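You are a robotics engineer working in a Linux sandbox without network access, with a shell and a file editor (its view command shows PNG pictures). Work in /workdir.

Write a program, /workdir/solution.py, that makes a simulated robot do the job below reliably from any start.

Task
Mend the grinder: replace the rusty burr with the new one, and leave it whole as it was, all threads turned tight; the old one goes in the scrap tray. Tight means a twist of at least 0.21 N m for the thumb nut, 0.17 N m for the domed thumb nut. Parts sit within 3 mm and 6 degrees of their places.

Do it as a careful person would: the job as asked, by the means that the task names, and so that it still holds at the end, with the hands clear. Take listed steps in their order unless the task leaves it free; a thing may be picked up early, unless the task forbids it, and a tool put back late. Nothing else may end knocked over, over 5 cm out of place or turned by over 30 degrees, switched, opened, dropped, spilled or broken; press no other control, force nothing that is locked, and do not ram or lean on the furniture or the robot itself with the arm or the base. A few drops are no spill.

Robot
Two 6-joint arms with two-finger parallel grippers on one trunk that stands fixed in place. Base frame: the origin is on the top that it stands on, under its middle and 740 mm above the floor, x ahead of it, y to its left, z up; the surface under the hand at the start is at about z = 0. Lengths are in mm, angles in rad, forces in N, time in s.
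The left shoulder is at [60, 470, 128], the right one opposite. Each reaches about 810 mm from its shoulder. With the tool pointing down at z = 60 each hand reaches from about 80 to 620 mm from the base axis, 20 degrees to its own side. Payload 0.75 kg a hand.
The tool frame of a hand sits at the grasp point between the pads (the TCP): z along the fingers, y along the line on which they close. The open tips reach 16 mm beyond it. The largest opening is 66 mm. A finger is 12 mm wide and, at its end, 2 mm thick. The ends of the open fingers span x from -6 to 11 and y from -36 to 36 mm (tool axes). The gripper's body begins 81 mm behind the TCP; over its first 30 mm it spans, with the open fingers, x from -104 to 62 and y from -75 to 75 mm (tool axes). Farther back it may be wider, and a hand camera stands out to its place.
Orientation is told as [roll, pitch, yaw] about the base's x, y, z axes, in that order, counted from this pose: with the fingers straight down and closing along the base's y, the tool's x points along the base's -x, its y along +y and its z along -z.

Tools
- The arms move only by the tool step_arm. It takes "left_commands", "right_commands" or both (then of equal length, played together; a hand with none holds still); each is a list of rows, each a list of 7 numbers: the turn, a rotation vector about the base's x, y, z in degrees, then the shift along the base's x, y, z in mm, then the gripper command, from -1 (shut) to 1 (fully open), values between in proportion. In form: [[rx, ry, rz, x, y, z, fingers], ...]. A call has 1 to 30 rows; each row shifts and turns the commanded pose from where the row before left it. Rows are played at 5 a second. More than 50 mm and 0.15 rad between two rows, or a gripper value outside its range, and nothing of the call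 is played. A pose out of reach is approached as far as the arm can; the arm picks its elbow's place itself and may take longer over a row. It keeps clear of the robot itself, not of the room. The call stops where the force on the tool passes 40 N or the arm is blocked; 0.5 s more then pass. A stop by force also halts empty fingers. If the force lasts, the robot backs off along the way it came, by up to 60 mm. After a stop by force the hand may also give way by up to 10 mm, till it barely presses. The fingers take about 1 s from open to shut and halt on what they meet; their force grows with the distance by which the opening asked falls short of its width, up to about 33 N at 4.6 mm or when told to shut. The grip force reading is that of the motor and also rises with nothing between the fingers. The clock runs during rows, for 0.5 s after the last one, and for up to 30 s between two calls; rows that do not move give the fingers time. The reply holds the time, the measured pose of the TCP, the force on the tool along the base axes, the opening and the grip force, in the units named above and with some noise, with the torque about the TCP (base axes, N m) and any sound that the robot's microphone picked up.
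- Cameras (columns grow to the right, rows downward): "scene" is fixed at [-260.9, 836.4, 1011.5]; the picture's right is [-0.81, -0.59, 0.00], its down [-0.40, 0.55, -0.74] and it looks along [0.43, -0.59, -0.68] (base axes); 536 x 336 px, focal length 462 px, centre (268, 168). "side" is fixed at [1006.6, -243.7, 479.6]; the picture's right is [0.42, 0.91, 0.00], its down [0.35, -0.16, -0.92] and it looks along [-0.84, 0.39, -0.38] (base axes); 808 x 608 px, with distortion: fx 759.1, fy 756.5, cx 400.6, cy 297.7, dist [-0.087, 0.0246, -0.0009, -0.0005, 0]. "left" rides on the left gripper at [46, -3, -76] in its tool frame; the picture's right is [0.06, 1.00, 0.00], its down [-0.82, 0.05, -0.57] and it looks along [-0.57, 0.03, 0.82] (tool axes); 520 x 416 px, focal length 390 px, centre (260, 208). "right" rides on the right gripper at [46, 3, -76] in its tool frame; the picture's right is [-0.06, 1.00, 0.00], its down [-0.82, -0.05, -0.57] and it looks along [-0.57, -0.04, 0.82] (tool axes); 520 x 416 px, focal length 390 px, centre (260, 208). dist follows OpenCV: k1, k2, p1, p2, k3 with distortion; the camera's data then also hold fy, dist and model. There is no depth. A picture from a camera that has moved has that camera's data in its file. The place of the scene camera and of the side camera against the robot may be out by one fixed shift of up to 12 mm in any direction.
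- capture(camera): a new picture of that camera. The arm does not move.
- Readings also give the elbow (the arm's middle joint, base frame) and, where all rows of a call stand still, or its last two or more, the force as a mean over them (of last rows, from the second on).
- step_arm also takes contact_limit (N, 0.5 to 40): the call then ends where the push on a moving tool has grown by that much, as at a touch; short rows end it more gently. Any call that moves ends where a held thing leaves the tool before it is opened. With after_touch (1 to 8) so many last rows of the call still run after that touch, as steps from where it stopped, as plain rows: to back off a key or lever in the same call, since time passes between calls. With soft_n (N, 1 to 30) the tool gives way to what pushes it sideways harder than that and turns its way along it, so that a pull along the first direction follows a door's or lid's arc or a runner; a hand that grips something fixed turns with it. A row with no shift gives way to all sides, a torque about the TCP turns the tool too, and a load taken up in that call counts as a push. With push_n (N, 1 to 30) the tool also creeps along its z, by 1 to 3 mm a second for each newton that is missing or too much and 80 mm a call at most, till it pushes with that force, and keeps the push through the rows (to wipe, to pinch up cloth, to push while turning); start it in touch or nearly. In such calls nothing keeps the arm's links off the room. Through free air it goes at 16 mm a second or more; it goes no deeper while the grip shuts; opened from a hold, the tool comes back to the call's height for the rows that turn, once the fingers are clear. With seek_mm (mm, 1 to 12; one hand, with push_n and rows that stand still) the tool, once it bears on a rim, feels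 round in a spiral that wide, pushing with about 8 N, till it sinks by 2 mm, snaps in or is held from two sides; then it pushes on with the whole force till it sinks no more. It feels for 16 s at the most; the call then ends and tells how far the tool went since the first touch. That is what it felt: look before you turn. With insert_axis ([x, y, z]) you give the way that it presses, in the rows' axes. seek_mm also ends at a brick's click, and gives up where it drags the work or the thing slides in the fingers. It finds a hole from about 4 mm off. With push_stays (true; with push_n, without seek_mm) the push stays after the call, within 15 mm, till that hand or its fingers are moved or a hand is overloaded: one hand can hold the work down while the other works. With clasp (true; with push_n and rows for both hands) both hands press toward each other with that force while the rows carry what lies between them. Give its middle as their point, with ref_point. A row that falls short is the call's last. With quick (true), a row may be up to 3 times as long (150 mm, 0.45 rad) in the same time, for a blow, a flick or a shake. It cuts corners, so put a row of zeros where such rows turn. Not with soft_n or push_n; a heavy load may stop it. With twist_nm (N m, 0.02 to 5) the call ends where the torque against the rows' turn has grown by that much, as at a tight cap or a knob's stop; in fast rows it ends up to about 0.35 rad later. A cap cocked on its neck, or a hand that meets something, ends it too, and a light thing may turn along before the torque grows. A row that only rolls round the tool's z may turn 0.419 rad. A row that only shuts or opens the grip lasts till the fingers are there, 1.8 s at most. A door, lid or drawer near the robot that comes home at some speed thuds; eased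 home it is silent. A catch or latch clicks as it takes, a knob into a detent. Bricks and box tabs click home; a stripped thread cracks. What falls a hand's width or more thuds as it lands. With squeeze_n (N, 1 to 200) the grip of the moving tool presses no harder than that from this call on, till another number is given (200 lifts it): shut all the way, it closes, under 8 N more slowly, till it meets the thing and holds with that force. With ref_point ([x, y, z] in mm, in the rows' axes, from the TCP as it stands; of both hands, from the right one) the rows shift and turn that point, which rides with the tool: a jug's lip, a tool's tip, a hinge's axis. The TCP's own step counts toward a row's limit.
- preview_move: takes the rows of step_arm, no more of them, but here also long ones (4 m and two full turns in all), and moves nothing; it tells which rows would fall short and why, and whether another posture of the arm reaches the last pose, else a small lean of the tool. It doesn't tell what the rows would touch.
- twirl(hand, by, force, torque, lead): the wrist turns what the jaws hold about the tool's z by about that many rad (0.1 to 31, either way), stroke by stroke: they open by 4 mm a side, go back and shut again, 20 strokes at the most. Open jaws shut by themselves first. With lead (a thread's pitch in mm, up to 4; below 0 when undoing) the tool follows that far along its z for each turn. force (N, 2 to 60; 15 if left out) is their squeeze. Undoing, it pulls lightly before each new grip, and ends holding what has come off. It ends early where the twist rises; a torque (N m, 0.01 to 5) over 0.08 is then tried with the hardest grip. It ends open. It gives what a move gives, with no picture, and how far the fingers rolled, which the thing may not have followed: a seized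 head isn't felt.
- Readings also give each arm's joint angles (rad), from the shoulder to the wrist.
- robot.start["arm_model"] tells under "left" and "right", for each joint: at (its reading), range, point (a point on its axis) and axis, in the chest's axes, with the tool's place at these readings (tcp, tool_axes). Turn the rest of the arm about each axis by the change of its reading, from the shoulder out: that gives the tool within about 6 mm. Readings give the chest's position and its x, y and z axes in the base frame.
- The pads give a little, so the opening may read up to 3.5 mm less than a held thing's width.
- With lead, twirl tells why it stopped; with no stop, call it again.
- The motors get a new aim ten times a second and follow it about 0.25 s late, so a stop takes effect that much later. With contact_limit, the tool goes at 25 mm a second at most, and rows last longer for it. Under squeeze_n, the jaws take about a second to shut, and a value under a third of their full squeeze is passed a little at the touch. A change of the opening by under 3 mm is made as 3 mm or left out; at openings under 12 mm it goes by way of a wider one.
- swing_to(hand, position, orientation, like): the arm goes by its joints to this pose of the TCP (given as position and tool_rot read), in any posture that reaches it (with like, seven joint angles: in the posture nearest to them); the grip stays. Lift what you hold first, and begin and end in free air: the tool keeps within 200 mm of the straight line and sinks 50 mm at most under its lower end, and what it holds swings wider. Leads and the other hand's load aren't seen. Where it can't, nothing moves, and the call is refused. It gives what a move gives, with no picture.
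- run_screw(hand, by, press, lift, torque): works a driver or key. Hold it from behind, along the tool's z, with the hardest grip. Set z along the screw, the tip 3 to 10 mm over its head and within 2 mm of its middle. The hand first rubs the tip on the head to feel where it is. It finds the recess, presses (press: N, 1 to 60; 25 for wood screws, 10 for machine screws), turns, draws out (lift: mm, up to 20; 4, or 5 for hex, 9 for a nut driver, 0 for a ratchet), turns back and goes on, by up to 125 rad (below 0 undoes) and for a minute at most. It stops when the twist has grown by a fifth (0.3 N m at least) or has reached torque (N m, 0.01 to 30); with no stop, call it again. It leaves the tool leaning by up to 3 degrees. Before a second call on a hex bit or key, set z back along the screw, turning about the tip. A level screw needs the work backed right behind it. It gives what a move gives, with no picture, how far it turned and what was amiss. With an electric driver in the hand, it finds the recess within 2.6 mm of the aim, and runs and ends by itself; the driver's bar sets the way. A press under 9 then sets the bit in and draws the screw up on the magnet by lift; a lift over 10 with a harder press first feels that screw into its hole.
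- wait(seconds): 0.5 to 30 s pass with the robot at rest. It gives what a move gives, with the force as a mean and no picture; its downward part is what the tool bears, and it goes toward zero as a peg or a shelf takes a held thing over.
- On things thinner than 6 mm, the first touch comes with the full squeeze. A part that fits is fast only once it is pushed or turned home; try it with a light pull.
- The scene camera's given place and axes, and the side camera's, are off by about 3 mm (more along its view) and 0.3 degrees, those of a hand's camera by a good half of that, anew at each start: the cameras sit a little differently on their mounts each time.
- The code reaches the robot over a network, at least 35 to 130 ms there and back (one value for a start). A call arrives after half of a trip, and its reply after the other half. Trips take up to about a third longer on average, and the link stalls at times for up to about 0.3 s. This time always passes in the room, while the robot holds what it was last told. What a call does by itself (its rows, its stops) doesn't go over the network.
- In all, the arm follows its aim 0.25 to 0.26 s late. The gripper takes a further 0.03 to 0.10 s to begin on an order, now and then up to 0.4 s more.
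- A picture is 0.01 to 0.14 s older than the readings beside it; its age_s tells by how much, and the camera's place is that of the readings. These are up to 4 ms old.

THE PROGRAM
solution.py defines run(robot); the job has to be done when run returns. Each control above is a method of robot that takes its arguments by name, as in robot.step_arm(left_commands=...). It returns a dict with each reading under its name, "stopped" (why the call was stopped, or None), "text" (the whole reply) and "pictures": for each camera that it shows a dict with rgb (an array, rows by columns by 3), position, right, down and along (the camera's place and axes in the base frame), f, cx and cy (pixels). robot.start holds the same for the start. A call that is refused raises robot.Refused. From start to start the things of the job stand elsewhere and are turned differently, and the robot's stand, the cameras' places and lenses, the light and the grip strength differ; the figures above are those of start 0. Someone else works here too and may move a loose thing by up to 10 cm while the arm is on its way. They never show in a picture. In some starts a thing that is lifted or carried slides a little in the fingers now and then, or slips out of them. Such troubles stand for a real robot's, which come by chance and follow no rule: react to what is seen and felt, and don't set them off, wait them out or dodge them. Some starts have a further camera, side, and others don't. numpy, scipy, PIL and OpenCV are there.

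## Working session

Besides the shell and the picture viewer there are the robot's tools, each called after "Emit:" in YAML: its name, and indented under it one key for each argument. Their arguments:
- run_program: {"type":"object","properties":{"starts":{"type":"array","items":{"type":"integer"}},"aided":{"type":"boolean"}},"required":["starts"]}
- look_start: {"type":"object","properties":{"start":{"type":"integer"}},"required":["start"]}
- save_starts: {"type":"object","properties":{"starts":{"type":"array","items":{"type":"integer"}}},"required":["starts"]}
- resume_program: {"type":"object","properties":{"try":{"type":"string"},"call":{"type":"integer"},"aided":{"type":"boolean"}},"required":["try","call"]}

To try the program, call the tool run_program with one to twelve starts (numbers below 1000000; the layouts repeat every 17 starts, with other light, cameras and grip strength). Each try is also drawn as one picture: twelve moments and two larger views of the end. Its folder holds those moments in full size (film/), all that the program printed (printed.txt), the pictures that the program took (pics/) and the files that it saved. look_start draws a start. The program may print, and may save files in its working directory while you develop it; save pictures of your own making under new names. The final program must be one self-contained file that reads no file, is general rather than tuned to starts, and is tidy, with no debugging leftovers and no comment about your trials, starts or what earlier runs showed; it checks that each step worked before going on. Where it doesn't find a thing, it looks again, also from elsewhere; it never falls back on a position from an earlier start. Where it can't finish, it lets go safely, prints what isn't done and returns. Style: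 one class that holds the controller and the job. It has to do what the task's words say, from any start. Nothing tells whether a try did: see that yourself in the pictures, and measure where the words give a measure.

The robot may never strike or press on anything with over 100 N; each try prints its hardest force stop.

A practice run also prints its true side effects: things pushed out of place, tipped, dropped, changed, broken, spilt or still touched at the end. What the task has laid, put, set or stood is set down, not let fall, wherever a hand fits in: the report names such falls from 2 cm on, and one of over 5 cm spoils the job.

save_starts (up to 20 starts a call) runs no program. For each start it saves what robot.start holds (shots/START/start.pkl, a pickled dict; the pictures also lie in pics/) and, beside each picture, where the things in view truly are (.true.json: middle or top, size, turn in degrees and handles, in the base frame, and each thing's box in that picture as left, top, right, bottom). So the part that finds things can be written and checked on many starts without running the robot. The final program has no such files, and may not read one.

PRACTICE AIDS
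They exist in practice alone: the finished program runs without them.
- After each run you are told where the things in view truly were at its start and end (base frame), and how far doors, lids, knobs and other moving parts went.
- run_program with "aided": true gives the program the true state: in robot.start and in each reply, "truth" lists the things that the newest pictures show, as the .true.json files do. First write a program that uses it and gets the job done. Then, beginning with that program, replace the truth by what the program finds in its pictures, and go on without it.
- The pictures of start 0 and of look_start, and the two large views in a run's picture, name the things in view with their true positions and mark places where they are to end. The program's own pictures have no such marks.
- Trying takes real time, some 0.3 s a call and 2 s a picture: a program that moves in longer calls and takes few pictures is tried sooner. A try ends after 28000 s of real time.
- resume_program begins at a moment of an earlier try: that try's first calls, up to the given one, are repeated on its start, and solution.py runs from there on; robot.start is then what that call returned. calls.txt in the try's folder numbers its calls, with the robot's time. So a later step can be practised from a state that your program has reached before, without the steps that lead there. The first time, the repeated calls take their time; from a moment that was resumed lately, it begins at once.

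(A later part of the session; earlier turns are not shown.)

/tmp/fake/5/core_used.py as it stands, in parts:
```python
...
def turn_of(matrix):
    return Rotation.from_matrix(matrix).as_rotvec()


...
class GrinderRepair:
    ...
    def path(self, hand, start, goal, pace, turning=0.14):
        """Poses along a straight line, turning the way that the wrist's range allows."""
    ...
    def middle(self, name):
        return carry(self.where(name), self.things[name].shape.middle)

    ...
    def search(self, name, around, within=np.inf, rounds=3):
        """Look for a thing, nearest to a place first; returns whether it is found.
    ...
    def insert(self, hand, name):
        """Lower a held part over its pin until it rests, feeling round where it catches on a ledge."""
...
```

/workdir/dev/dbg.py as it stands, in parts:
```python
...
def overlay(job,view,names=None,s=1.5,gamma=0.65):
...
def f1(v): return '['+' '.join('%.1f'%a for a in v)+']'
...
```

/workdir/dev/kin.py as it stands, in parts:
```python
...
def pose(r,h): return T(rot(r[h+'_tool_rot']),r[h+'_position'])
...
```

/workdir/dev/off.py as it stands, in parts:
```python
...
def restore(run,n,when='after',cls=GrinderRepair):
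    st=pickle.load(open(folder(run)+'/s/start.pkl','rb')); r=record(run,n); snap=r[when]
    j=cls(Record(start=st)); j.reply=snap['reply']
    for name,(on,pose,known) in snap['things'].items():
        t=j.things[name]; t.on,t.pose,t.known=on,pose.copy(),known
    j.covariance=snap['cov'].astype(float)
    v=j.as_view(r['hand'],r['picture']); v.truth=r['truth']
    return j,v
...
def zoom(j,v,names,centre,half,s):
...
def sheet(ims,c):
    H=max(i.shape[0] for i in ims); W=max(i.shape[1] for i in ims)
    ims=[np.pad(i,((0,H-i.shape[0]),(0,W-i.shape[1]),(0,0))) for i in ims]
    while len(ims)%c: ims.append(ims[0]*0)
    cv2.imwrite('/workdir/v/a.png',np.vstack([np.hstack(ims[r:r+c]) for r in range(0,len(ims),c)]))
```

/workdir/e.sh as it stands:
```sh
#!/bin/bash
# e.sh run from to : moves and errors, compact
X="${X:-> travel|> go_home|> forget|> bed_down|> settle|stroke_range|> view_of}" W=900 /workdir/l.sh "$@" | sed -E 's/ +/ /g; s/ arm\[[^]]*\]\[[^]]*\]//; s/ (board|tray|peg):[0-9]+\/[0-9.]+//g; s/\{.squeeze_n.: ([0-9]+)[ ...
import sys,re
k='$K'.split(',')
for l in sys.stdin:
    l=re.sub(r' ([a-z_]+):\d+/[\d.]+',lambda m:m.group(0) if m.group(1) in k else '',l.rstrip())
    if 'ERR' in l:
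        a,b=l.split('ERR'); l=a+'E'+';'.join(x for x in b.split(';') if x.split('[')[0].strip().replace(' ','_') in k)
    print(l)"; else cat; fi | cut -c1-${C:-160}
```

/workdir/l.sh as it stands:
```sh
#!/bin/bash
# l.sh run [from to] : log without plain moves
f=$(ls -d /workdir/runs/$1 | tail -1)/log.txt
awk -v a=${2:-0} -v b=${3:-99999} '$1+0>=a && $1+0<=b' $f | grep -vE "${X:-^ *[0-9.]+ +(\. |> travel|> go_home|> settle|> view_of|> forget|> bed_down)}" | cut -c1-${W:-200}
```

```bash
cd /workdir && X="match|> travel|> go_home|> forget|> bed_down|> settle|stroke_range|> view_of" K=body,first_nut C=170 ./e.sh 018_start0 1230 1296 | head -50; python3 - <<'P'
import sys; sys.path.insert(0,'/workdir/dev')
from off import *
ims=[]
for n in (212,214,216,220,222,224,225,226,227):
    j,v=restore('018_start0',n)
    T=[t for t in v.truth if t['name']=='thumb nut']
    print(n,[(t['centre'],t.get('tilt'),t.get('size')) for t in T])
    ims.append(zoom(j,v,[],j.middle('first nut'),70,3))
sheet(ims,3)
P
```

```text
1231.2 . l15 [408.1 105.4 207.0] y39 l1 F[-5.7 6.2 -5.1] T-0.05 w36.9 miss[2.0 -2.0 0.0][-0.0 0.0 0.5]
1234.2 . l12 [408.5 105.1 221.3] y39 l2 F[4.0 -2.8 1.1] T-0.03 w36.9 miss[2.4 -2.3 -0.7][0.1 0.1 0.5]
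1234.2 > search(first nut, [407.0 108.2 176.1])
1239.3 . l22 [333.7 169.9 237.2] y-47 l0 F[-0.1 -1.9 -0.7] T0.04 w66.0 miss[0.4 -1.2 3.6][-0.3 0.0 0.3]
1239.3 > examine(first nut, [397.1 58.7 20.5], 0.66)
1239.3 #217 l body:68/0.93 E body[3.5 2.3 0.0] y0.3
1244.0 . l15 [375.9 86.1 141.3] y-51 l0 F[2.4 -4.3 1.4] T-0.02 w66.0 miss[-1.1 2.9 -3.8][0.3 0.1 0.0]
1244.0 #218 l body:55/0.78 E body[3.6 2.3 0.0] y0.3
1249.5 . l18 [364.9 48.4 143.1] y12 l0 F[-1.7 4.3 -2.7] T0.01 w66.0 miss[-1.2 -2.0 -2.0][-0.1 0.0 -0.1]
1249.5 #219 l body:93/0.95 E body[3.6 2.3 0.0] y0.3
1256.2 . l27 [408.8 86.3 143.9] y-114 l0 F[-6.5 6.7 -5.1] T-0.02 w66.0 miss[-0.0 0.5 -1.2][0.0 0.0 -0.1]
1256.2 #220 l body:168/0.61 first_nut:71/0.83 E body[2.8 2.3 0.0] y0.4; first nut[3.2 2.8 -2.9] t5/180
1261.2 . l18 [376.9 82.0 145.8] y-51 l0 F[-7.4 8.7 -5.7] T0.00 w66.0 miss[-0.3 0.6 3.1][-0.1 0.1 0.0]
1261.2 #221 l body:58/0.78 first_nut:72/0.80 E body[3.0 2.5 0.0] y0.3; first nut[2.9 1.9 -4.9] t5/180
1266.3 . l21 [365.9 55.5 140.6] y1 l0 F[3.5 -4.3 1.3] T0.00 w66.0 miss[0.6 0.0 -0.1][-0.2 0.1 -0.0]
1266.3 < examine = True
1266.3 < search = True
1266.3 > bring(first nut, _)
1266.3 plan first nut 0.1s: left yaw 15 lean 5
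1266.3 > take(left, first nut, [1.1 0.3 24.4])
1266.3 > approach(left, first nut, _, 20)
1266.3 #222 l body:82/0.95 first_nut:65/0.70 E body[3.0 2.5 0.0] y0.2; first nut[2.9 1.2 -0.6] t0/180
1271.1 . l19 [397.7 55.9 76.7] y15 l5 F[3.3 -4.9 -0.6] T0.02 w36.9 miss[-0.3 0.4 -4.6][0.2 0.1 0.0]
1271.1 #223 l body:41/0.85 first_nut:103/0.78 E body[3.3 2.5 0.0] y0.3; first nut[1.9 1.3 -0.7] t1/180
1273.8 . l9 [396.9 56.4 70.1] y15 l4 F[1.1 -0.7 0.4] T-0.03 w36.9 miss[0.2 0.9 3.8][-0.1 -0.2 -0.2]
1273.8 #224 l body:46/0.86 first_nut:107/0.81 E body[3.3 2.6 0.0] y0.3; first nut[1.7 1.1 -0.8] t1/180
1276.6 . l10 [396.2 56.2 51.1] y15 l4 F[2.3 -3.5 0.2] T0.02 w36.9 miss[-0.3 1.0 0.9][0.0 -0.1 0.1]
1276.6 #225 l body:43/0.91 first_nut:124/0.75 E body[3.4 2.6 0.0] y0.3; first nut[1.4 1.0 -0.9] t1/180
1279.3 . l9 [395.5 56.7 37.7] y16 l4 F[-0.7 -0.5 -1.8] T0.02 w36.9 miss[-0.7 1.5 1.6][-0.1 0.0 0.2]
1279.3 #226 l body:37/0.90 first_nut:137/0.70 E body[3.6 2.6 0.0] y0.2; first nut[1.1 1.0 -1.0] t1/180
1281.8 . l8 [394.9 56.0 36.0] y15 l4 F[-1.0 0.7 -0.7] T-0.02 w36.9 miss[-1.0 0.9 0.1][0.1 0.1 0.1]
1284.0 . l8 [395.3 56.1 36.9] y15 l4 F[-0.3 0.5 -1.1] T-0.03 w36.9 miss[-0.6 1.0 1.0][0.0 -0.1 0.1]
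1285.0 . l1 [395.3 56.0 37.0] y15 l4 F[-0.3 1.0 0.8] T0.01 w26.8 sq200
1285.0 > lift(left, first nut)
1288.0 . l12 [395.8 55.2 59.3] y15 l4 F[2.6 -2.9 -0.3] T-0.04 w26.8 miss[0.5 -0.8 0.3][-0.1 -0.0 -0.1]
1288.0 > follow(_, first nut)
1288.0 < bring = left
1288.0 > catch_thread(left, first nut)
1288.0 > line_up(left, first nut, _)
1288.0 #227 l body:47/0.86 first_nut:116/0.67 E body[3.5 2.7 0.0] y0.3; first nut[2.8 1.2 -2.1] t3/180
212 [([401.0, 108.0, 21.0], 0, [28.0, 28.0, 17.0]), ([249.0, -268.0, 21.0], 0, [28.0, 28.0, 17.0])]
214 [([401.0, 108.0, 21.0], 0, [28.0, 28.0, 17.0]), ([249.0, -268.0, 21.0], 0, [28.0, 28.0, 17.0])]
216 [([400.0, 108.0, 42.0], 1, [28.0, 28.0, 17.0]), ([249.0, -268.0, 21.0], 0, [28.0, 28.0, 17.0])]
220 [([394.0, 54.0, 21.0], 180, [28.0, 28.0, 17.0]), ([249.0, -268.0, 21.0], 0, [28.0, 28.0, 17.0])]
222 [([394.0, 54.0, 21.0], 180, [28.0, 28.0, 17.0]), ([249.0, -268.0, 21.0], 0, [28.0, 28.0, 17.0])]
224 [([394.0, 54.0, 21.0], 180, [28.0, 28.0, 17.0]), ([249.0, -268.0, 21.0], 0, [28.0, 28.0, 17.0])]
225 [([394.0, 54.0, 21.0], 180, [28.0, 28.0, 17.0]), ([249.0, -268.0, 21.0], 0, [28.0, 28.0, 17.0])]
226 [([394.0, 54.0, 21.0], 180, [28.0, 28.0, 17.0]), ([249.0, -268.0, 21.0], 0, [28.0, 28.0, 17.0])]
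227 [([394.0, 54.0, 43.0], 180, [28.0, 28.0, 17.0]), ([249.0, -268.0, 21.0], 0, [28.0, 28.0, 17.0])]
```

View /workdir/v/a.png

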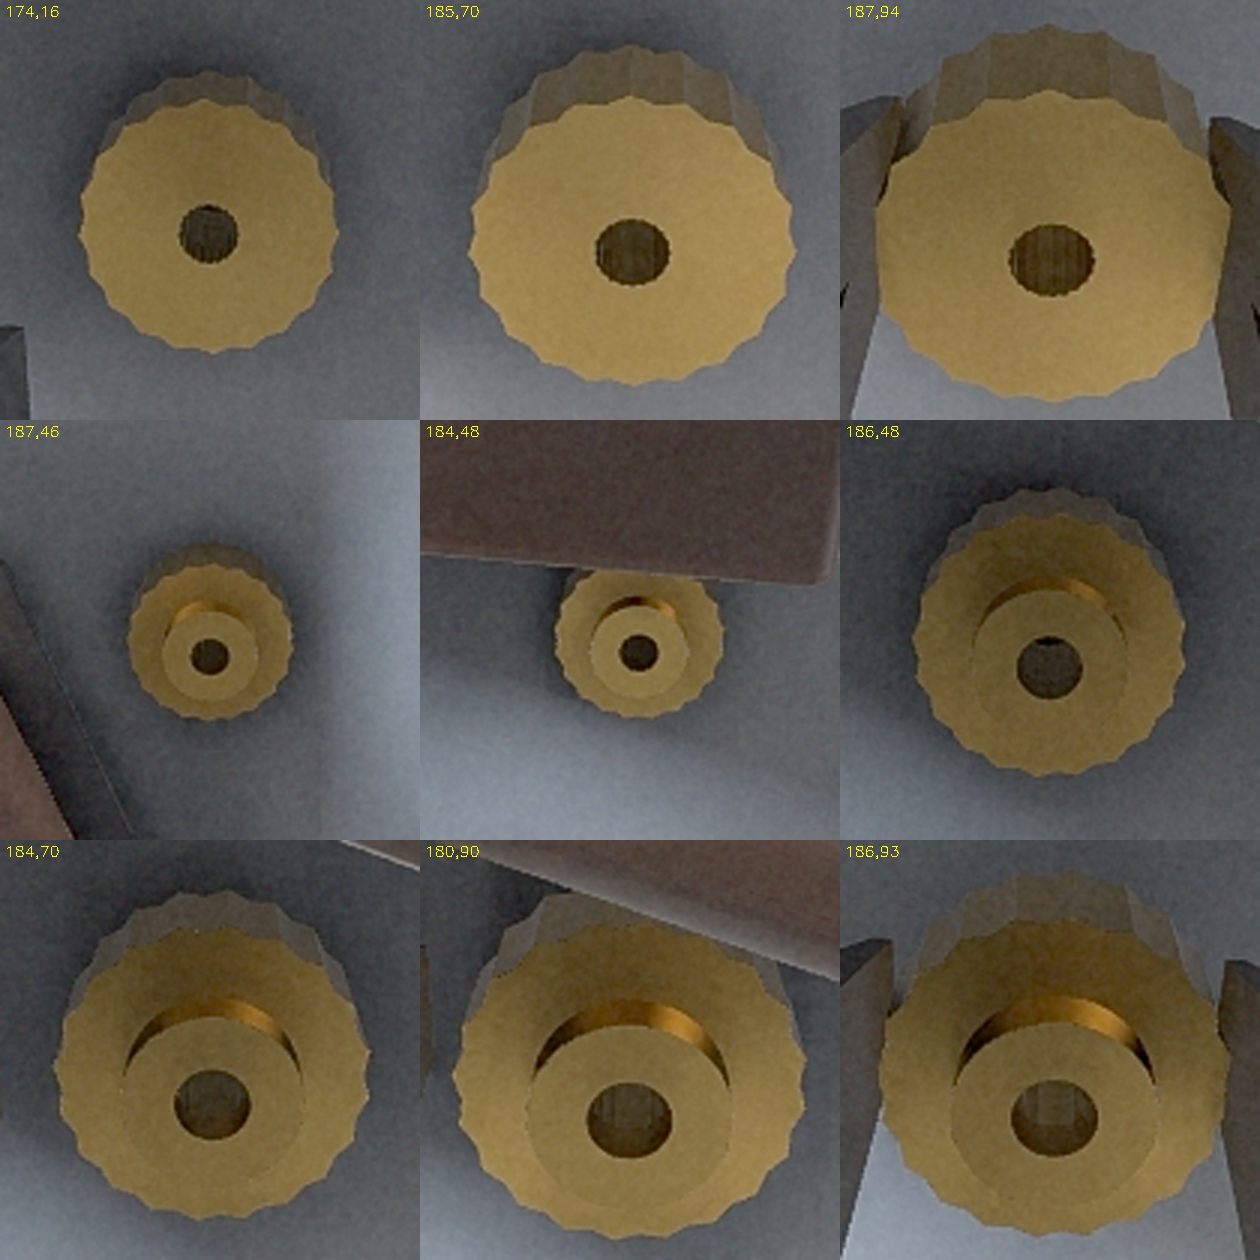

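```bash
cd /workdir && grep -n "SETBACK" runs/018_start1/log.txt | cut -c1-200; t=$(grep "SETBACK" runs/018_start1/log.txt | head -1 | awk '{print int($1)}'); X="match|> travel|> go_home|> forget|> bed_down|> settle|stroke_range|> view_of" K=body,second_nut C=190 ./e.sh 018_start1 $((t-30)) $((t+3))
```

```text
510: 662.8  !! SETBACK the second nut isn't where it was
1341:1572.4  !! SETBACK no grip brings the second nut to its place
1353:1580.8  !! SETBACK no grip brings the second nut to its place
1363:1582.4  !! SETBACK no grip brings the second nut to its place
1373:1584.0  !! SETBACK no grip brings the second nut to its place
1383:1585.6  !! SETBACK no grip brings the second nut to its place
 634.8 . r12 [402.1 -34.7 147.9] y44 l0 F[6.5 8.2 2.9] T0.04 w37.2 miss[-0.8 0.4 3.8][0.2 -0.3 -0.0]
 637.8 . r12 [402.9 -35.5 143.8] y44 l0 F[-4.2 -3.5 -4.1] T-0.05 w37.2 miss[-0.0 -0.4 -0.3][-0.0 -0.0 0.1]
 638.8 . r1 [402.4 -35.1 144.0] y44 l0 F[-11.0 -12.7 -7.4] T0.00 w26.9 sq200
 640.6 . r6 [404.1 -35.2 145.2] y153 l0 F[2.3 1.8 -0.1] T0.01 w26.9
 640.6 > comes_free(right)
 643.7 . r12 [404.5 -35.0 145.0] y153 l0 F[7.8 11.8 -0.5] T-0.04 w26.9 miss[0.5 0.4 -5.7][-0.4 0.6 -0.1]
 646.6 . r12 [404.7 -35.0 145.4] y153 l0 F[15.2 20.1 8.5] T0.00 w27.1 miss[0.6 0.2 0.2][-0.1 0.1 -0.1]
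 646.6 < comes_free = False
 648.6 . r6 [404.6 -35.7 144.0] y45 l1 F[14.1 17.9 5.7] T0.01 w37.0
 648.6 #81 r body:143/0.66 second_nut:141/0.72 E body[4.0 -1.2 -0.0] y0.4; second nut[3.9 -1.7 0.6] t0/0
 652.0 . r12 [404.0 -34.9 147.0] y44 l1 F[-9.4 -11.5 -6.9] T-0.01 w37.0 miss[1.1 0.1 2.8][0.1 -0.2 -0.0]
 655.0 . r12 [402.8 -35.4 152.3] y44 l1 F[4.4 6.6 3.5] T0.02 w37.0 miss[-0.1 -0.4 8.1][0.5 -0.3 -0.0]
 658.0 . r12 [403.2 -35.1 142.4] y44 l0 F[12.9 14.9 4.7] T0.02 w37.0 miss[0.3 -0.1 -1.8][-0.1 0.0 -0.0]
 659.0 . r1 [402.5 -34.8 141.9] y44 l0 F[-1.4 -1.3 0.3] T0.03 w25.2 sq200
 660.9 . r6 [402.0 -35.2 147.7] y154 l0 F[-10.2 -12.1 -5.6] T-0.01 w25.2
 662.8 . r6 [403.3 -35.7 145.0] y45 l0 F[2.9 3.3 0.9] T0.01 w37.2 ['heard: thud']
 662.8 > follow(_, body)
 662.8 #82 r body:140/0.68 second_nut:139/0.10 E body[4.0 -1.4 -0.0] y0.3
 662.8 !! SETBACK the second nut isn't where it was
 662.8 > recover()
 662.8 > put_away(right)
 662.8 > lower_away(right)
 662.8 > back_off(right)
 664.7 . r1 [403.2 -35.8 145.2] y45 l0 F[-5.1 -5.7 -4.5] T-0.02 w37.2
```

```bash
cd /workdir && grep -h "left the tool" runs/01[4-8]*/log.txt /dev/null -H | grep SETBACK | cut -c1-110
```

```text
runs/014_start0/log.txt: 164.6   !! SETBACK stopped in row 6 (right hand): the held thing left the tool; the c
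runs/014_start11/log.txt: 278.7   !! SETBACK stopped in row 6 (right hand): the held thing left the tool; the 
runs/014_start15/log.txt: 248.0   !! SETBACK stopped in row 4 (right hand): the held thing left the tool; the 
runs/014_start3/log.txt: 466.2   !! SETBACK stopped in row 5 (left hand): the held thing left the tool; the co
runs/014_start9/log.txt: 617.9  !! SETBACK stopped in row 17 (left hand): the held thing left the tool; the co
runs/017_start2/log.txt: 509.1   !! SETBACK stopped in row 5 (left hand): the held thing left the tool; the co
runs/018_start0/log.txt: 944.3    !! SETBACK stopped in row 11 (right hand): the held thing left the tool; the
runs/018_start0/log.txt:1225.2    !! SETBACK stopped in row 7 (left hand): the held thing left the tool; the c
runs/018_start2/log.txt: 868.6    !! SETBACK stopped in row 8 (left hand): the held thing left the tool; the c
runs/018_start2/log.txt: 927.6    !! SETBACK stopped in row 8 (left hand): the held thing left the tool; the c
runs/018_start3/log.txt: 601.2   !! SETBACK stopped in row 8 (left hand): the held thing left the tool; the co
runs/018_start3/log.txt: 635.2  !! SETBACK stopped in row 7 (left hand): the held thing left the tool; the com
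runs/018_start3/log.txt: 686.7   !! SETBACK stopped in row 7 (left hand): the held thing left the tool; the co
```

```bash
cd /workdir && grep -n "SETBACK\|====" runs/018_start3/log.txt | cut -c1-150; X="match|> travel|> go_home|> forget|> bed_down|> settle|stroke_range|> view_of" K=body,second_nut C=150 ./e.sh 018_start3 440 605 | tail -75
```

```text
7:   2.8 ==== step 0 call 3 wall 4 cpu 1: find the things
154: 138.9 ==== step 1 call 47 wall 182 cpu 27: take off the domed nut
232: 271.3 ==== step 2 call 104 wall 376 cpu 32: take off the crank
273: 321.2 ==== step 3 call 129 wall 439 cpu 34: take off the second nut
294: 349.5  !! SETBACK the fingers have missed the second nut
639: 601.2   !! SETBACK stopped in row 8 (left hand): the held thing left the tool; the commanded pose is now the measured one
667: 635.2  !! SETBACK stopped in row 7 (left hand): the held thing left the tool; the commanded pose is now the measured one
687: 651.8   !! SETBACK the second nut has been moved
718: 686.7   !! SETBACK stopped in row 7 (left hand): the held thing left the tool; the commanded pose is now the measured one
749: 720.4  !! SETBACK stopped in row 6 (left hand): the arm was blocked (hand on something outside); the commanded pose is now the measured one
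 505.5 . l12 [382.7 9.9 145.5] y-127 l1 F[-7.4 11.0 -4.5] T0.02 w37.1 miss[-0.6 -0.6 4.3][-0.3 -0.0 -0.0]
 508.4 . l12 [385.2 9.6 143.2] y-127 l1 F[4.6 -8.2 2.3] T0.03 w37.1 miss[1.9 -0.9 2.0][-0.3 -0.2 0.1]
 511.4 . l12 [383.3 10.5 142.9] y-127 l1 F[-1.5 1.0 -0.9] T0.01 w37.1 miss[-0.0 -0.0 1.7][-0.2 -0.0 -0.1]
 512.4 . l1 [383.7 11.0 143.4] y-127 l1 F[-11.4 16.5 -5.5] T0.00 w25.4 sq200
 514.3 . l6 [383.9 11.0 143.7] y-33 l1 F[-3.1 5.6 1.0] T-0.08 w25.1
 516.3 . l6 [383.6 10.2 143.4] y-126 l1 F[9.3 -13.0 4.9] T0.03 w37.1
 516.3 #68 l body:55/0.87 second_nut:133/0.80 E body[2.4 -1.8 0.0] y-0.5; second nut[1.4 -1.7 -0.1] t4/0
 517.7 . l1 [383.7 10.9 142.1] y-127 l1 F[9.9 -15.1 6.9] T0.09 w25.4 sq200
 519.5 . l6 [384.3 10.9 142.4] y-33 l1 F[12.3 -17.4 9.6] T-0.03 w25.1
 521.4 . l6 [383.3 11.3 143.5] y-126 l1 F[-0.7 0.2 -1.3] T0.00 w37.1
 521.4 #69 l body:54/0.89 second_nut:133/0.74 E body[2.3 -1.8 0.0] y-0.4; second nut[1.4 -1.7 0.2] t4/0
 522.6 . l1 [383.6 10.9 145.4] y-127 l1 F[-1.7 2.2 0.2] T0.01 w25.4 sq200
 524.4 . l6 [383.8 11.0 145.4] y-32 l1 F[-1.2 1.2 -0.1] T-0.06 w25.0
 526.4 . l6 [383.4 11.2 144.9] y-126 l1 F[-5.9 8.8 -5.3] T0.00 w37.0
 526.4 #70 l body:55/0.88 second_nut:133/0.75 E body[2.4 -1.8 0.0] y-0.4; second nut[1.5 -1.8 0.5] t4/0
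 527.6 . l1 [383.5 10.8 145.0] y-126 l1 F[-1.3 1.4 0.3] T0.05 w25.4 sq200
 529.4 . l6 [383.7 10.9 145.3] y-32 l1 F[-5.7 8.6 -3.0] T-0.08 w25.0
 531.3 . l6 [382.9 10.4 144.6] y-126 l1 F[0.6 -2.1 0.5] T0.02 w37.0
 531.3 #71 l body:54/0.91 second_nut:133/0.81 E body[2.1 -1.7 0.0] y-0.4; second nut[1.2 -1.6 0.7] t4/0
 532.7 . l1 [383.1 10.8 144.4] y-126 l1 F[4.6 -7.3 4.0] T0.00 w25.3 sq200
 534.5 . l6 [384.2 10.7 144.6] y-32 l1 F[-8.1 10.9 -0.7] T-0.06 w25.0
 536.5 . l6 [383.2 10.7 141.0] y-126 l1 F[8.8 -14.3 4.1] T0.05 w37.0
 536.5 #72 l body:53/0.87 second_nut:139/0.73 E body[2.0 -1.6 0.0] y-0.4; second nut[1.2 -1.6 0.0] t4/0
 537.7 . l1 [383.2 10.9 140.9] y-127 l1 F[-11.7 17.1 -7.7] T0.05 w25.3 sq200
 539.5 . l6 [384.0 10.8 140.9] y-32 l1 F[2.9 -3.0 -0.5] T-0.06 w25.1
 541.6 . l6 [383.4 9.8 144.2] y-126 l1 F[4.3 -5.7 1.7] T0.06 w37.1
 541.6 #73 l body:54/0.88 second_nut:134/0.78 E body[2.5 -1.7 0.0] y-0.5; second nut[1.4 -1.6 0.2] t4/0
 543.1 . l1 [383.3 10.8 144.7] y-126 l1 F[-7.7 10.1 0.7] T0.02 w25.4 sq200
 544.9 . l6 [384.1 10.7 145.0] y-32 l1 F[0.6 0.3 -0.1] T-0.07 w25.0
 546.9 . l6 [382.9 9.9 142.2] y-127 l1 F[4.9 -7.2 1.0] T0.06 w37.0
 546.9 #74 l body:53/0.87 second_nut:136/0.77 E body[2.3 -1.9 0.0] y-0.5; second nut[1.3 -1.9 0.5] t4/0
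 548.2 . l1 [383.4 11.1 140.7] y-127 l1 F[10.7 -17.6 8.1] T0.02 w25.4 sq200
 550.1 . l6 [383.5 11.1 141.0] y-32 l1 F[2.4 -5.0 0.2] T-0.06 w25.1
 552.0 . l6 [383.0 10.5 144.3] y-126 l1 F[-8.3 13.3 -5.6] T0.03 w37.1
 552.0 #75 l body:52/0.90 second_nut:135/0.77 E body[2.4 -1.7 0.0] y-0.5; second nut[1.5 -1.6 0.7] t3/0
 553.2 . l1 [382.9 10.2 145.4] y-127 l1 F[-7.5 10.2 -1.1] T-0.04 w26.0 sq200
 555.0 . l6 [384.3 10.7 145.6] y-33 l1 F[-0.1 -0.1 0.5] T-0.11 w25.0
 557.1 . l6 [383.2 10.5 146.0] y-126 l1 F[-9.3 13.0 -5.4] T0.02 w37.0
 557.1 #76 l body:52/0.90 second_nut:134/0.78 E body[2.3 -1.8 0.0] y-0.4; second nut[1.4 -1.7 0.0] t3/0
 558.3 . l1 [383.2 10.7 144.8] y-127 l1 F[9.0 -12.4 8.4] T0.02 w25.2 sq200
 560.0 . l6 [384.1 10.6 144.8] y-32 l1 F[-12.0 19.4 -5.3] T-0.07 w25.0
 562.2 . l6 [383.7 10.4 139.4] y-126 l1 F[3.0 -2.5 0.4] T0.06 w37.0
 562.2 #77 l body:53/0.88 second_nut:140/0.76 E body[2.4 -1.6 0.0] y-0.5; second nut[1.4 -1.5 0.3] t3/0
 565.5 . l12 [384.0 10.0 142.5] y-127 l2 F[7.8 -10.9 3.2] T0.03 w37.0 miss[0.7 -0.7 -1.3][0.0 -0.1 0.2]
 566.4 . l1 [383.4 10.6 143.6] y-127 l1 F[0.3 -0.1 -0.5] T0.06 w25.6 sq200
 568.3 . l6 [383.5 10.7 143.9] y-33 l1 F[5.3 -5.7 5.2] T-0.07 w25.1
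 570.2 . l6 [383.3 10.1 143.9] y-126 l2 F[0.4 -1.5 -1.2] T0.01 w37.1
 570.2 #78 l body:53/0.89 second_nut:136/0.75 E body[2.3 -1.8 0.0] y-0.4; second nut[1.3 -1.7 0.5] t3/0
 571.4 . l1 [383.5 11.0 143.8] y-127 l1 F[-12.3 18.2 -6.3] T0.03 w25.4 sq200
 573.2 . l6 [384.0 11.0 144.2] y-33 l2 F[-2.0 3.5 0.4] T-0.03 w25.1
 573.2 > comes_free(left)
 576.2 . l12 [383.7 10.9 144.4] y-32 l2 F[8.7 -13.3 0.3] T0.00 w25.0 miss[-0.2 -0.2 -5.3][0.8 0.2 0.1]
 579.1 . l12 [383.7 11.0 144.4] y-32 l2 F[5.2 -9.1 1.5] T0.01 w25.0 miss[-0.3 -0.0 0.2][0.1 -0.4 0.2]
 579.1 < comes_free = False
 581.3 . l6 [383.6 11.1 146.6] y-127 l2 F[-8.2 13.0 -5.5] T0.00 w37.0
 581.3 #79 l body:51/0.87 second_nut:134/0.78 E body[2.4 -1.5 0.0] y-0.6; second nut[2.3 -1.5 0.5] t3/0
 582.5 . l1 [383.3 11.4 148.7] y-127 l2 F[4.1 -5.9 6.5] T0.06 w25.4 sq200
 584.2 . l6 [383.3 11.3 150.1] y-33 l2 F[4.2 -6.7 4.4] T-0.01 w25.1
 586.3 . l6 [382.7 10.6 152.0] y-127 l2 F[-4.7 6.2 0.0] T0.05 w37.1
 586.3 #80 l body:54/0.88 second_nut:127/0.73 E body[2.5 -1.4 0.0] y-0.6; second nut[1.3 -1.3 0.6] t3/0
 589.7 . l12 [384.2 11.4 139.1] y-127 l1 F[9.6 -14.3 3.8] T0.04 w37.1 miss[1.1 0.6 -5.1][0.2 0.1 0.1]
 592.7 . l12 [382.9 11.7 143.0] y-127 l1 F[-4.7 7.0 -4.2] T-0.02 w37.1 miss[-0.2 0.9 -1.2][0.4 0.2 0.1]
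 593.6 . l1 [383.3 11.5 143.2] y-127 l1 F[4.2 -6.6 -0.6] T-0.05 w25.3 sq200
 595.4 . l6 [382.7 11.4 143.4] y-33 l1 F[11.9 -16.5 7.4] T0.00 w25.3
 595.4 > comes_free(left)
 598.4 . l12 [382.3 11.8 154.5] y-33 l2 F[-9.8 13.7 -5.7] T-0.06 w25.2 miss[-0.3 0.3 5.6][0.0 -0.4 0.0]
 601.2 fix_aim [1.0 -1.1 11.7] T0.00 ["left joints allow a turn about the tool's z of: [3.316, -2.618]", 'stopped in row 8 (left hand): the held thing
 601.2 . l13 [383.6 10.7 174.9] y-32 l4 F[-11.3 17.9 -7.8] T-0.05 w0.0
 601.2 !! SETBACK stopped in row 8 (left hand): the held thing left the tool; the commanded pose is now the measured one
 601.2 > recover()
 601.2 > put_away(left)
 601.2 > lower_away(left)
 601.2 > back_off(left)
 601.9 . l1 [384.4 10.7 183.4] y-32 l4 F[1.4 -2.1 3.2] T0.00 w0.0
 603.1 . l1 [384.3 10.5 187.3] y-32 l5 F[-9.5 16.4 -6.0] T-0.01 w37.0
```

```bash
cd /workdir && grep -n "SETBACK" runs/018_start15/log.txt | cut -c1-150; X="match|> travel|> go_home|> forget|> bed_down|> settle|stroke_range|> view_of" K=body,new_burr C=160 ./e.sh 018_start15 900 1012 | sed -n '/put on the new/,$p' | head -80
```

```text
762: 975.3   !! SETBACK the new burr has shifted in the fingers
893:1124.6   !! SETBACK the new burr has shifted in the fingers
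978:1216.3  !! SETBACK the new burr has shifted in the fingers
1047:1278.7   !! SETBACK the grinder has been moved
1168:1425.0   !! SETBACK the new burr has shifted in the fingers
1231:1487.5   !! SETBACK the grinder has been moved
```

```bash
cd /workdir && X="match|> travel|> go_home|> forget|> bed_down|> settle|stroke_range|> view_of" K=body,new_burr C=160 ./e.sh 018_start15 880 978 | head -80
```

```text
 882.2 . l8 [210.3 156.0 31.1] y-105 l15 F[-0.8 1.5 -2.4] T0.09 w42.2 miss[0.7 1.0 -0.9][-0.0 0.0 0.2]
 884.4 . l8 [208.9 155.1 32.0] y-105 l15 F[2.5 -2.7 -0.1] T-0.11 w42.2 miss[-0.7 0.1 -0.0][0.1 -0.0 -0.1]
 885.5 . l1 [208.6 155.4 32.1] y-106 l15 F[-2.6 2.1 0.0] T0.02 w32.7 sq200
 885.5 > lift(left, new burr)
 888.5 . l12 [208.0 155.3 53.5] y-106 l15 F[0.9 0.1 -0.6] T-0.09 w32.7 miss[-0.6 -0.1 -0.6][-0.0 -0.1 0.0]
 888.5 < bring = left
 888.5 > insert(left, new burr)
 888.5 > line_up(left, new burr, _)
 888.5 #137 l new_burr:159/0.80 E new burr[1.2 -0.4 -1.1] t1/0
 897.0 . l34 [335.3 -41.3 202.6] y-55 l15 F[2.8 -5.7 1.2] T0.01 w32.3 miss[1.6 -4.7 -12.9][1.1 0.4 0.1]
 897.0 #138 l body:136/0.93 new_burr:154/0.86 E body[1.3 0.1 -0.0] y-0.2; new burr[-1.0 2.1 0.9] t1/0
 900.4 . l12 [334.5 -35.3 208.4] y-55 l15 F[-8.1 14.2 -8.5] T-0.01 w32.3 miss[0.6 0.5 2.8][-0.3 0.1 -0.1]
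 900.4 > hover(left, new burr, _, 87.50)
 900.4 #139 l body:138/0.94 new_burr:154/0.86 E body[1.2 -0.1 -0.0] y-0.2; new burr[-0.8 1.5 0.9] t0/1
 904.0 . l13 [334.6 -36.3 192.2] y-55 l15 F[7.8 -16.2 5.9] T0.02 w32.3 miss[0.7 -0.3 -5.9][0.2 0.1 -0.0]
 904.0 #140 l body:154/0.92 new_burr:154/0.85 E body[1.2 -0.1 -0.0] y-0.1; new burr[-0.4 1.8 1.3] t0/1
 907.5 . l12 [332.8 -35.3 194.7] y-55 l15 F[-1.6 3.5 -5.5] T0.06 w32.3 miss[-1.1 0.6 -3.4][0.5 0.2 0.0]
 907.5 #141 l body:154/0.88 new_burr:154/0.87 E body[1.1 -0.1 -0.0] y-0.1; new burr[-1.1 1.7 1.1] t0/1
 910.9 . l12 [334.8 -36.1 195.8] y-55 l15 F[9.5 -16.6 6.5] T0.00 w32.3 miss[1.0 -0.2 -2.2][-0.1 0.1 0.1]
 910.9 #142 l body:146/0.95 new_burr:154/0.86 E body[1.1 -0.1 -0.0] y-0.1; new burr[-1.0 1.8 1.2] t0/1
 914.5 . l13 [333.8 -36.5 188.2] y-55 l15 F[4.3 -7.0 1.5] T0.02 w32.3 miss[-0.0 -0.5 0.6][0.0 -0.0 0.1]
 914.5 #143 l body:159/0.90 new_burr:154/0.87 E body[1.0 0.0 -0.0] y-0.1; new burr[-0.9 1.5 1.5] t0/1
 918.0 . l13 [332.5 -35.6 184.8] y-56 l16 F[3.9 -8.3 4.7] T0.03 w32.3 miss[-1.2 0.2 5.3][-0.2 -0.2 -0.2]
 918.0 #144 l body:159/0.86 new_burr:154/0.84 E body[0.9 0.0 -0.0] y-0.1; new burr[-1.2 1.3 1.3] t1/1
 921.4 . l12 [332.2 -35.1 184.8] y-56 l17 F[3.9 -8.9 5.7] T0.03 w32.3 miss[-1.3 0.5 5.4][-0.5 -0.3 -0.3]
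 921.4 > hover(left, new burr, _, 78.37)
 921.4 #145 l body:157/0.87 new_burr:154/0.83 E body[0.9 0.0 -0.0] y-0.1; new burr[-1.4 1.6 1.3] t0/1
 925.0 . l13 [333.6 -35.2 188.4] y-56 l17 F[5.0 -12.5 3.4] T0.05 w32.3 miss[0.2 0.5 -0.4][-0.0 0.0 -0.1]
 925.0 #146 l body:155/0.88 new_burr:154/0.83 E body[0.9 0.1 -0.0] y-0.1; new burr[-1.1 1.5 0.9] t0/1
 928.6 . l13 [332.1 -33.8 183.6] y-56 l17 F[-4.7 8.0 -5.1] T-0.02 w32.3 miss[-1.3 1.8 4.2][-0.3 -0.1 0.0]
 928.6 #147 l body:156/0.89 new_burr:154/0.81 E body[0.9 0.1 -0.0] y-0.1; new burr[-1.4 1.7 1.1] t0/1
 932.2 . l13 [331.9 -34.5 174.4] y-56 l17 F[3.8 -9.5 10.6] T0.01 w32.3 miss[-1.5 0.9 2.8][-0.1 0.1 -0.2]
 932.2 #148 l body:157/0.85 new_burr:155/0.83 E body[0.9 0.2 -0.0] y-0.0; new burr[-1.7 2.2 0.7] t0/1
 935.6 . l12 [331.8 -34.5 174.3] y-56 l18 F[-6.8 12.4 -3.7] T0.02 w32.3 miss[-1.5 0.8 5.8][-0.2 -0.3 -0.2]
 935.6 > hover(left, new burr, _, 67.80)
 935.6 #149 l body:155/0.88 new_burr:155/0.82 E body[-0.2 0.2 -0.0] y0.0; new burr[-1.8 2.1 0.8] t0/1
 939.2 . l13 [332.4 -35.5 185.2] y-56 l18 F[-1.0 -2.8 2.8] T0.02 w32.3 miss[-0.8 -0.2 7.0][-0.6 -0.4 -0.1]
 939.2 #150 l body:154/0.89 new_burr:155/0.83 E body[-0.1 0.2 -0.0] y-0.0; new burr[-2.3 2.0 0.9] t0/1
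 942.6 . l12 [332.0 -35.2 185.0] y-56 l18 F[-4.1 4.2 0.3] T0.01 w32.3 miss[-1.3 0.1 6.8][-0.3 -0.3 -0.1]
 942.6 #151 l body:154/0.90 new_burr:155/0.84 E body[-0.1 0.1 -0.0] y-0.1; new burr[-2.4 2.3 0.7] t0/1
 946.0 . l12 [332.1 -35.6 184.4] y-56 l19 F[0.6 -3.5 8.3] T0.05 w32.3 miss[-1.1 -0.2 6.2][-0.5 -0.2 -0.1]
 946.0 > follow(_, new burr)
 946.0 #152 l body:156/0.90 new_burr:155/0.83 E body[-0.1 0.2 -0.0] y-0.1; new burr[-2.0 2.6 0.3] t4/4
 949.2 . l8 [331.9 -35.1 184.0] y-56 l23 F[1.1 -4.5 11.7] T0.07 w32.3 miss[-0.9 -0.6 6.1][-0.8 -0.2 -0.1]
 949.2 > follow(_, new burr)
 949.2 #153 l body:153/0.94 new_burr:157/0.64 E body[-0.0 0.1 -0.0] y-0.1; new burr[-1.9 2.7 0.3] t0/3
 952.5 . l8 [331.7 -34.2 183.8] y-56 l24 F[-5.2 7.3 3.0] T0.01 w32.3 miss[-1.2 0.3 4.9][-0.5 -0.2 -0.0]
 952.5 > follow(_, new burr)
 952.5 > hover(left, new burr, _, 77.92)
 952.5 #154 l body:154/0.94 new_burr:159/0.80 E body[0.1 0.1 -0.0] y-0.2; new burr[-2.1 2.2 0.8] t4/4
 956.0 . l9 [333.4 -34.2 185.6] y-56 l28 F[-3.7 4.6 -1.4] T-0.02 w32.3 miss[0.9 -0.4 -2.0][0.2 0.0 0.1]
 956.0 #155 l body:160/0.92 new_burr:159/0.83 E body[0.1 -0.0 -0.0] y-0.2; new burr[-2.0 2.9 1.1] t0/0
 958.8 . l9 [333.3 -33.9 185.8] y-56 l29 F[-5.4 10.2 0.9] T-0.01 w32.3 miss[0.8 -0.0 7.1][-0.9 -0.5 0.1]
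 958.8 > hover(left, new burr, _, 80.21)
 958.8 #156 l body:155/0.91 new_burr:159/0.79 E body[0.2 -0.1 -0.0] y-0.2; new burr[-2.0 3.0 0.2] t1/1
 961.6 . l9 [333.0 -34.5 185.7] y-56 l27 F[-1.2 1.6 0.6] T0.02 w32.3 miss[0.6 -0.4 -4.1][0.6 0.1 0.2]
 961.6 #157 l body:162/0.91 new_burr:159/0.82 E body[0.3 -0.1 -0.0] y-0.2; new burr[-1.4 2.4 1.0] t1/1
 964.2 . l8 [333.5 -33.9 185.7] y-56 l28 F[0.9 -5.4 1.8] T0.01 w32.3 miss[1.1 0.1 -4.1][0.1 0.2 0.1]
 964.2 #158 l body:156/0.92 new_burr:159/0.81 E body[0.3 -0.1 -0.0] y-0.2; new burr[-1.9 3.0 1.2] t0/1
 966.8 . l8 [332.7 -32.5 185.4] y-56 l28 F[3.0 -7.3 1.6] T0.05 w32.3 miss[0.3 1.5 -4.3][0.2 0.2 0.3]
 966.8 #159 l body:161/0.91 new_burr:159/0.81 E body[0.3 -0.2 -0.0] y-0.2; new burr[-1.6 3.2 0.7] t1/1
 969.5 . l8 [332.4 -33.2 186.0] y-56 l28 F[-4.4 7.4 -6.7] T-0.01 w32.3 miss[-0.0 0.8 -3.7][0.4 0.1 0.2]
 969.5 #160 l body:163/0.91 new_burr:159/0.79 E body[0.4 -0.1 -0.0] y-0.2; new burr[-2.0 2.4 0.6] t1/1
 972.5 . l10 [332.4 -34.1 185.6] y-57 l30 F[-2.2 4.6 1.0] T-0.02 w32.3 miss[-0.1 -0.2 7.0][-0.9 -0.3 -0.2]
 972.5 > hover(left, new burr, _, 79.89)
 972.5 #161 l body:157/0.92 new_burr:159/0.81 E body[0.3 -0.4 -0.0] y-0.2; new burr[-1.9 2.6 0.8] t1/1
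 975.3 . l9 [333.3 -34.5 190.9] y-57 l29 F[3.8 -6.9 7.8] T0.00 w32.3 miss[0.3 -0.4 1.5][-0.2 -0.3 -0.2]
 975.3 #162 l body:144/0.88 new_burr:159/0.81 E body[0.4 -0.4 -0.0] y-0.2; new burr[-2.0 3.0 0.3] t0/1
 975.3 !! SETBACK the new burr has shifted in the fingers
 975.3 > recover()
 975.3 > put_away(left)
 975.3 > lift(left, new burr)
```

```bash
cd /workdir && python3 - <<'P'
import sys; sys.path.insert(0,'/workdir/dev')
from off import *
ims=[]
for n in (137,139,143,149):
    j,v=restore('018_start15',n)
    ims.append(overlay(j,v,s=1.5))
    print(n,f1(j.things['new burr'].pose[:3,3]),f1(np.degrees(turn_of(j.things['new burr'].pose[:3,:3]))),f1(j.things['left camera'].pose[:3,3]), v.f,[ (t['name'],t['centre']) for t in v.truth if 'burr' in t['name'] or 'body' in t['name']])
sheet(ims,2)
P
```

```text
137 [4.8 0.3 20.0] [-135.7 -102.4 18.1] [46.6 -1.9 -76.5] 390.1 [('spice grinder body', [333.0, -36.0, 92.0]), ('new burr', [207.0, 155.0, 47.0]), ('rusty burr', [331.0, -238.0, 29.0])]
139 [5.1 0.2 20.0] [-135.7 -101.9 18.2] [46.6 -2.0 -76.5] 390.1 [('spice grinder body', [333.0, -36.0, 92.0]), ('new burr', [336.0, -37.0, 200.0]), ('rusty burr', [331.0, -238.0, 29.0])]
143 [5.2 0.1 19.8] [-135.8 -101.5 18.2] [46.6 -2.0 -76.5] 390.1 [('spice grinder body', [333.0, -36.0, 92.0]), ('new burr', [335.0, -38.0, 179.0]), ('rusty burr', [331.0, -238.0, 29.0])]
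149 [5.4 0.1 19.7] [-134.9 -100.4 20.2] [46.6 -2.0 -76.5] 390.1 [('spice grinder body', [334.0, -36.0, 92.0]), ('new burr', [334.0, -37.0, 166.0]), ('rusty burr', [331.0, -238.0, 29.0])]
```

View /workdir/v/a.png

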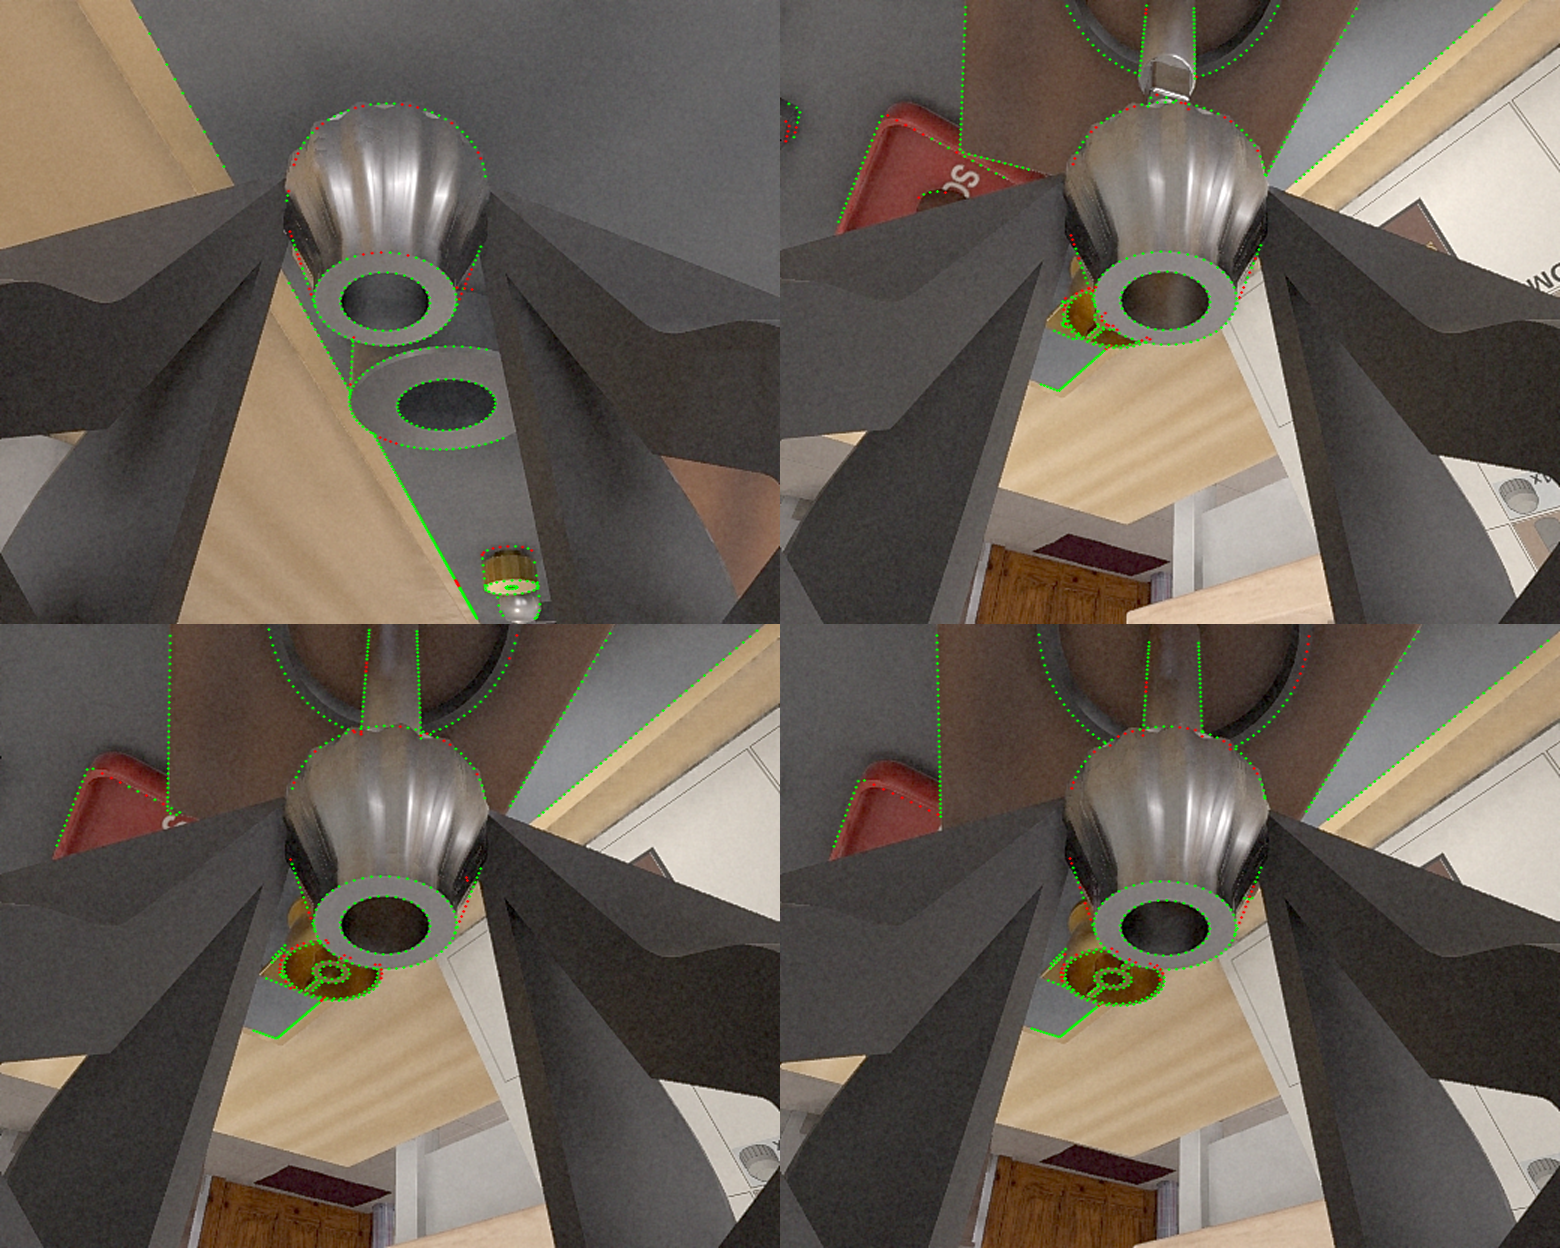

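```bash
cd /workdir && cat > dev/rel.py <<'P'
import sys,re,glob,numpy as np
for d in sorted(glob.glob('/workdir/runs/%s_start*'%sys.argv[1]),key=lambda s:int(s.split('start')[-1])):
    L=open(d+'/log.txt').read().split('\n'); out=[]; seen=set()
    for i,l in enumerate(L):
        m=re.search(r'> hover\((\w+), ([\w ]+), _',l)
        if not m or m.group(2) in seen: continue
        name=m.group(2); seen.add(name); yaw=None
        for k in L[i+1:i+8]:
            y=re.search(r'\] y(-?\d+) l(\d+)',k)
            if y: yaw,lean=float(y.group(1)),int(y.group(2))
            b=re.search(r'ERR body\[([^]]*)\].*?%s\[([^]]*)\]'%name,k)
            if b and yaw is not None:
                e=np.array(b.group(2).split(),float)-np.array(b.group(1).split(),float); c,s=np.cos(np.radians(yaw)),np.sin(np.radians(yaw))
                out.append('%s l%d(%.1f %.1f %.1f)'%(name[:5],lean,c*e[0]+s*e[1],-s*e[0]+c*e[1],e[2])); break
    print(d.split('/')[-1][4:],' | '.join(out))
P
python3 dev/rel.py 018; python3 dev/rel.py 017
```

```text
start0 new b l4(-0.8 -1.0 0.3) | ring l5(-0.4 0.9 -0.1) | hoppe l11(0.3 -0.2 0.8) | first l7(-0.6 -0.5 -3.9)
start1 new b l11(-0.6 -1.0 0.4) | ring l14(-0.4 -0.7 -0.3) | hoppe l14(-2.5 -0.3 1.0) | first l3(0.5 -0.6 1.1)
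start2 new b l0(-1.4 -0.0 -0.1) | ring l0(-0.7 -0.8 -1.1) | hoppe l1(1.0 -0.4 -0.9) | first l1(0.8 0.2 0.6) | secon l2(0.0 0.6 0.7) | crank l0(2.7 0.0 1.1) | domed l1(-0.1 -0.5 0.5)
start3 
start4 new b l1(0.1 0.2 0.3) | ring l1(0.2 0.6 -1.1) | hoppe l0(-0.3 -0.0 -0.9) | first l0(-1.1 -0.3 2.2) | secon l6(-4.1 -0.3 3.5) | crank l1(2.7 0.3 0.2) | domed l0(-0.0 -1.6 1.9)
start5 new b l2(-0.7 -0.6 0.4) | ring l15(1.1 -0.0 -0.3) | hoppe l1(0.6 -1.2 -1.4) | first l1(-0.2 -1.0 0.9) | secon l1(2.2 -0.3 -1.3) | crank l3(3.3 -1.5 0.3) | domed l2(-0.6 -1.3 1.1)
start6 new b l0(-0.6 -0.3 -0.2) | ring l0(-0.9 -0.7 -1.4) | hoppe l1(1.0 -1.1 -1.8) | first l2(0.9 -1.6 -1.8) | secon l8(-3.5 5.4 -0.3)
start9 
start10 new b l15(-2.2 -0.3 1.2) | ring l1(0.1 0.1 0.3) | hoppe l19(-1.0 1.6 -0.3) | first l2(1.0 0.4 0.7) | secon l2(1.3 -0.7 -0.3) | crank l1(2.9 0.4 -0.8) | domed l1(-1.3 -0.4 0.6)
start11 
start13 
start15 new b l15(-2.5 -0.2 1.3)
start0 
start1 
start2 
start3 
start4 
start5 
start6 
start9 
start11 
start13 
start14 
start15 
```

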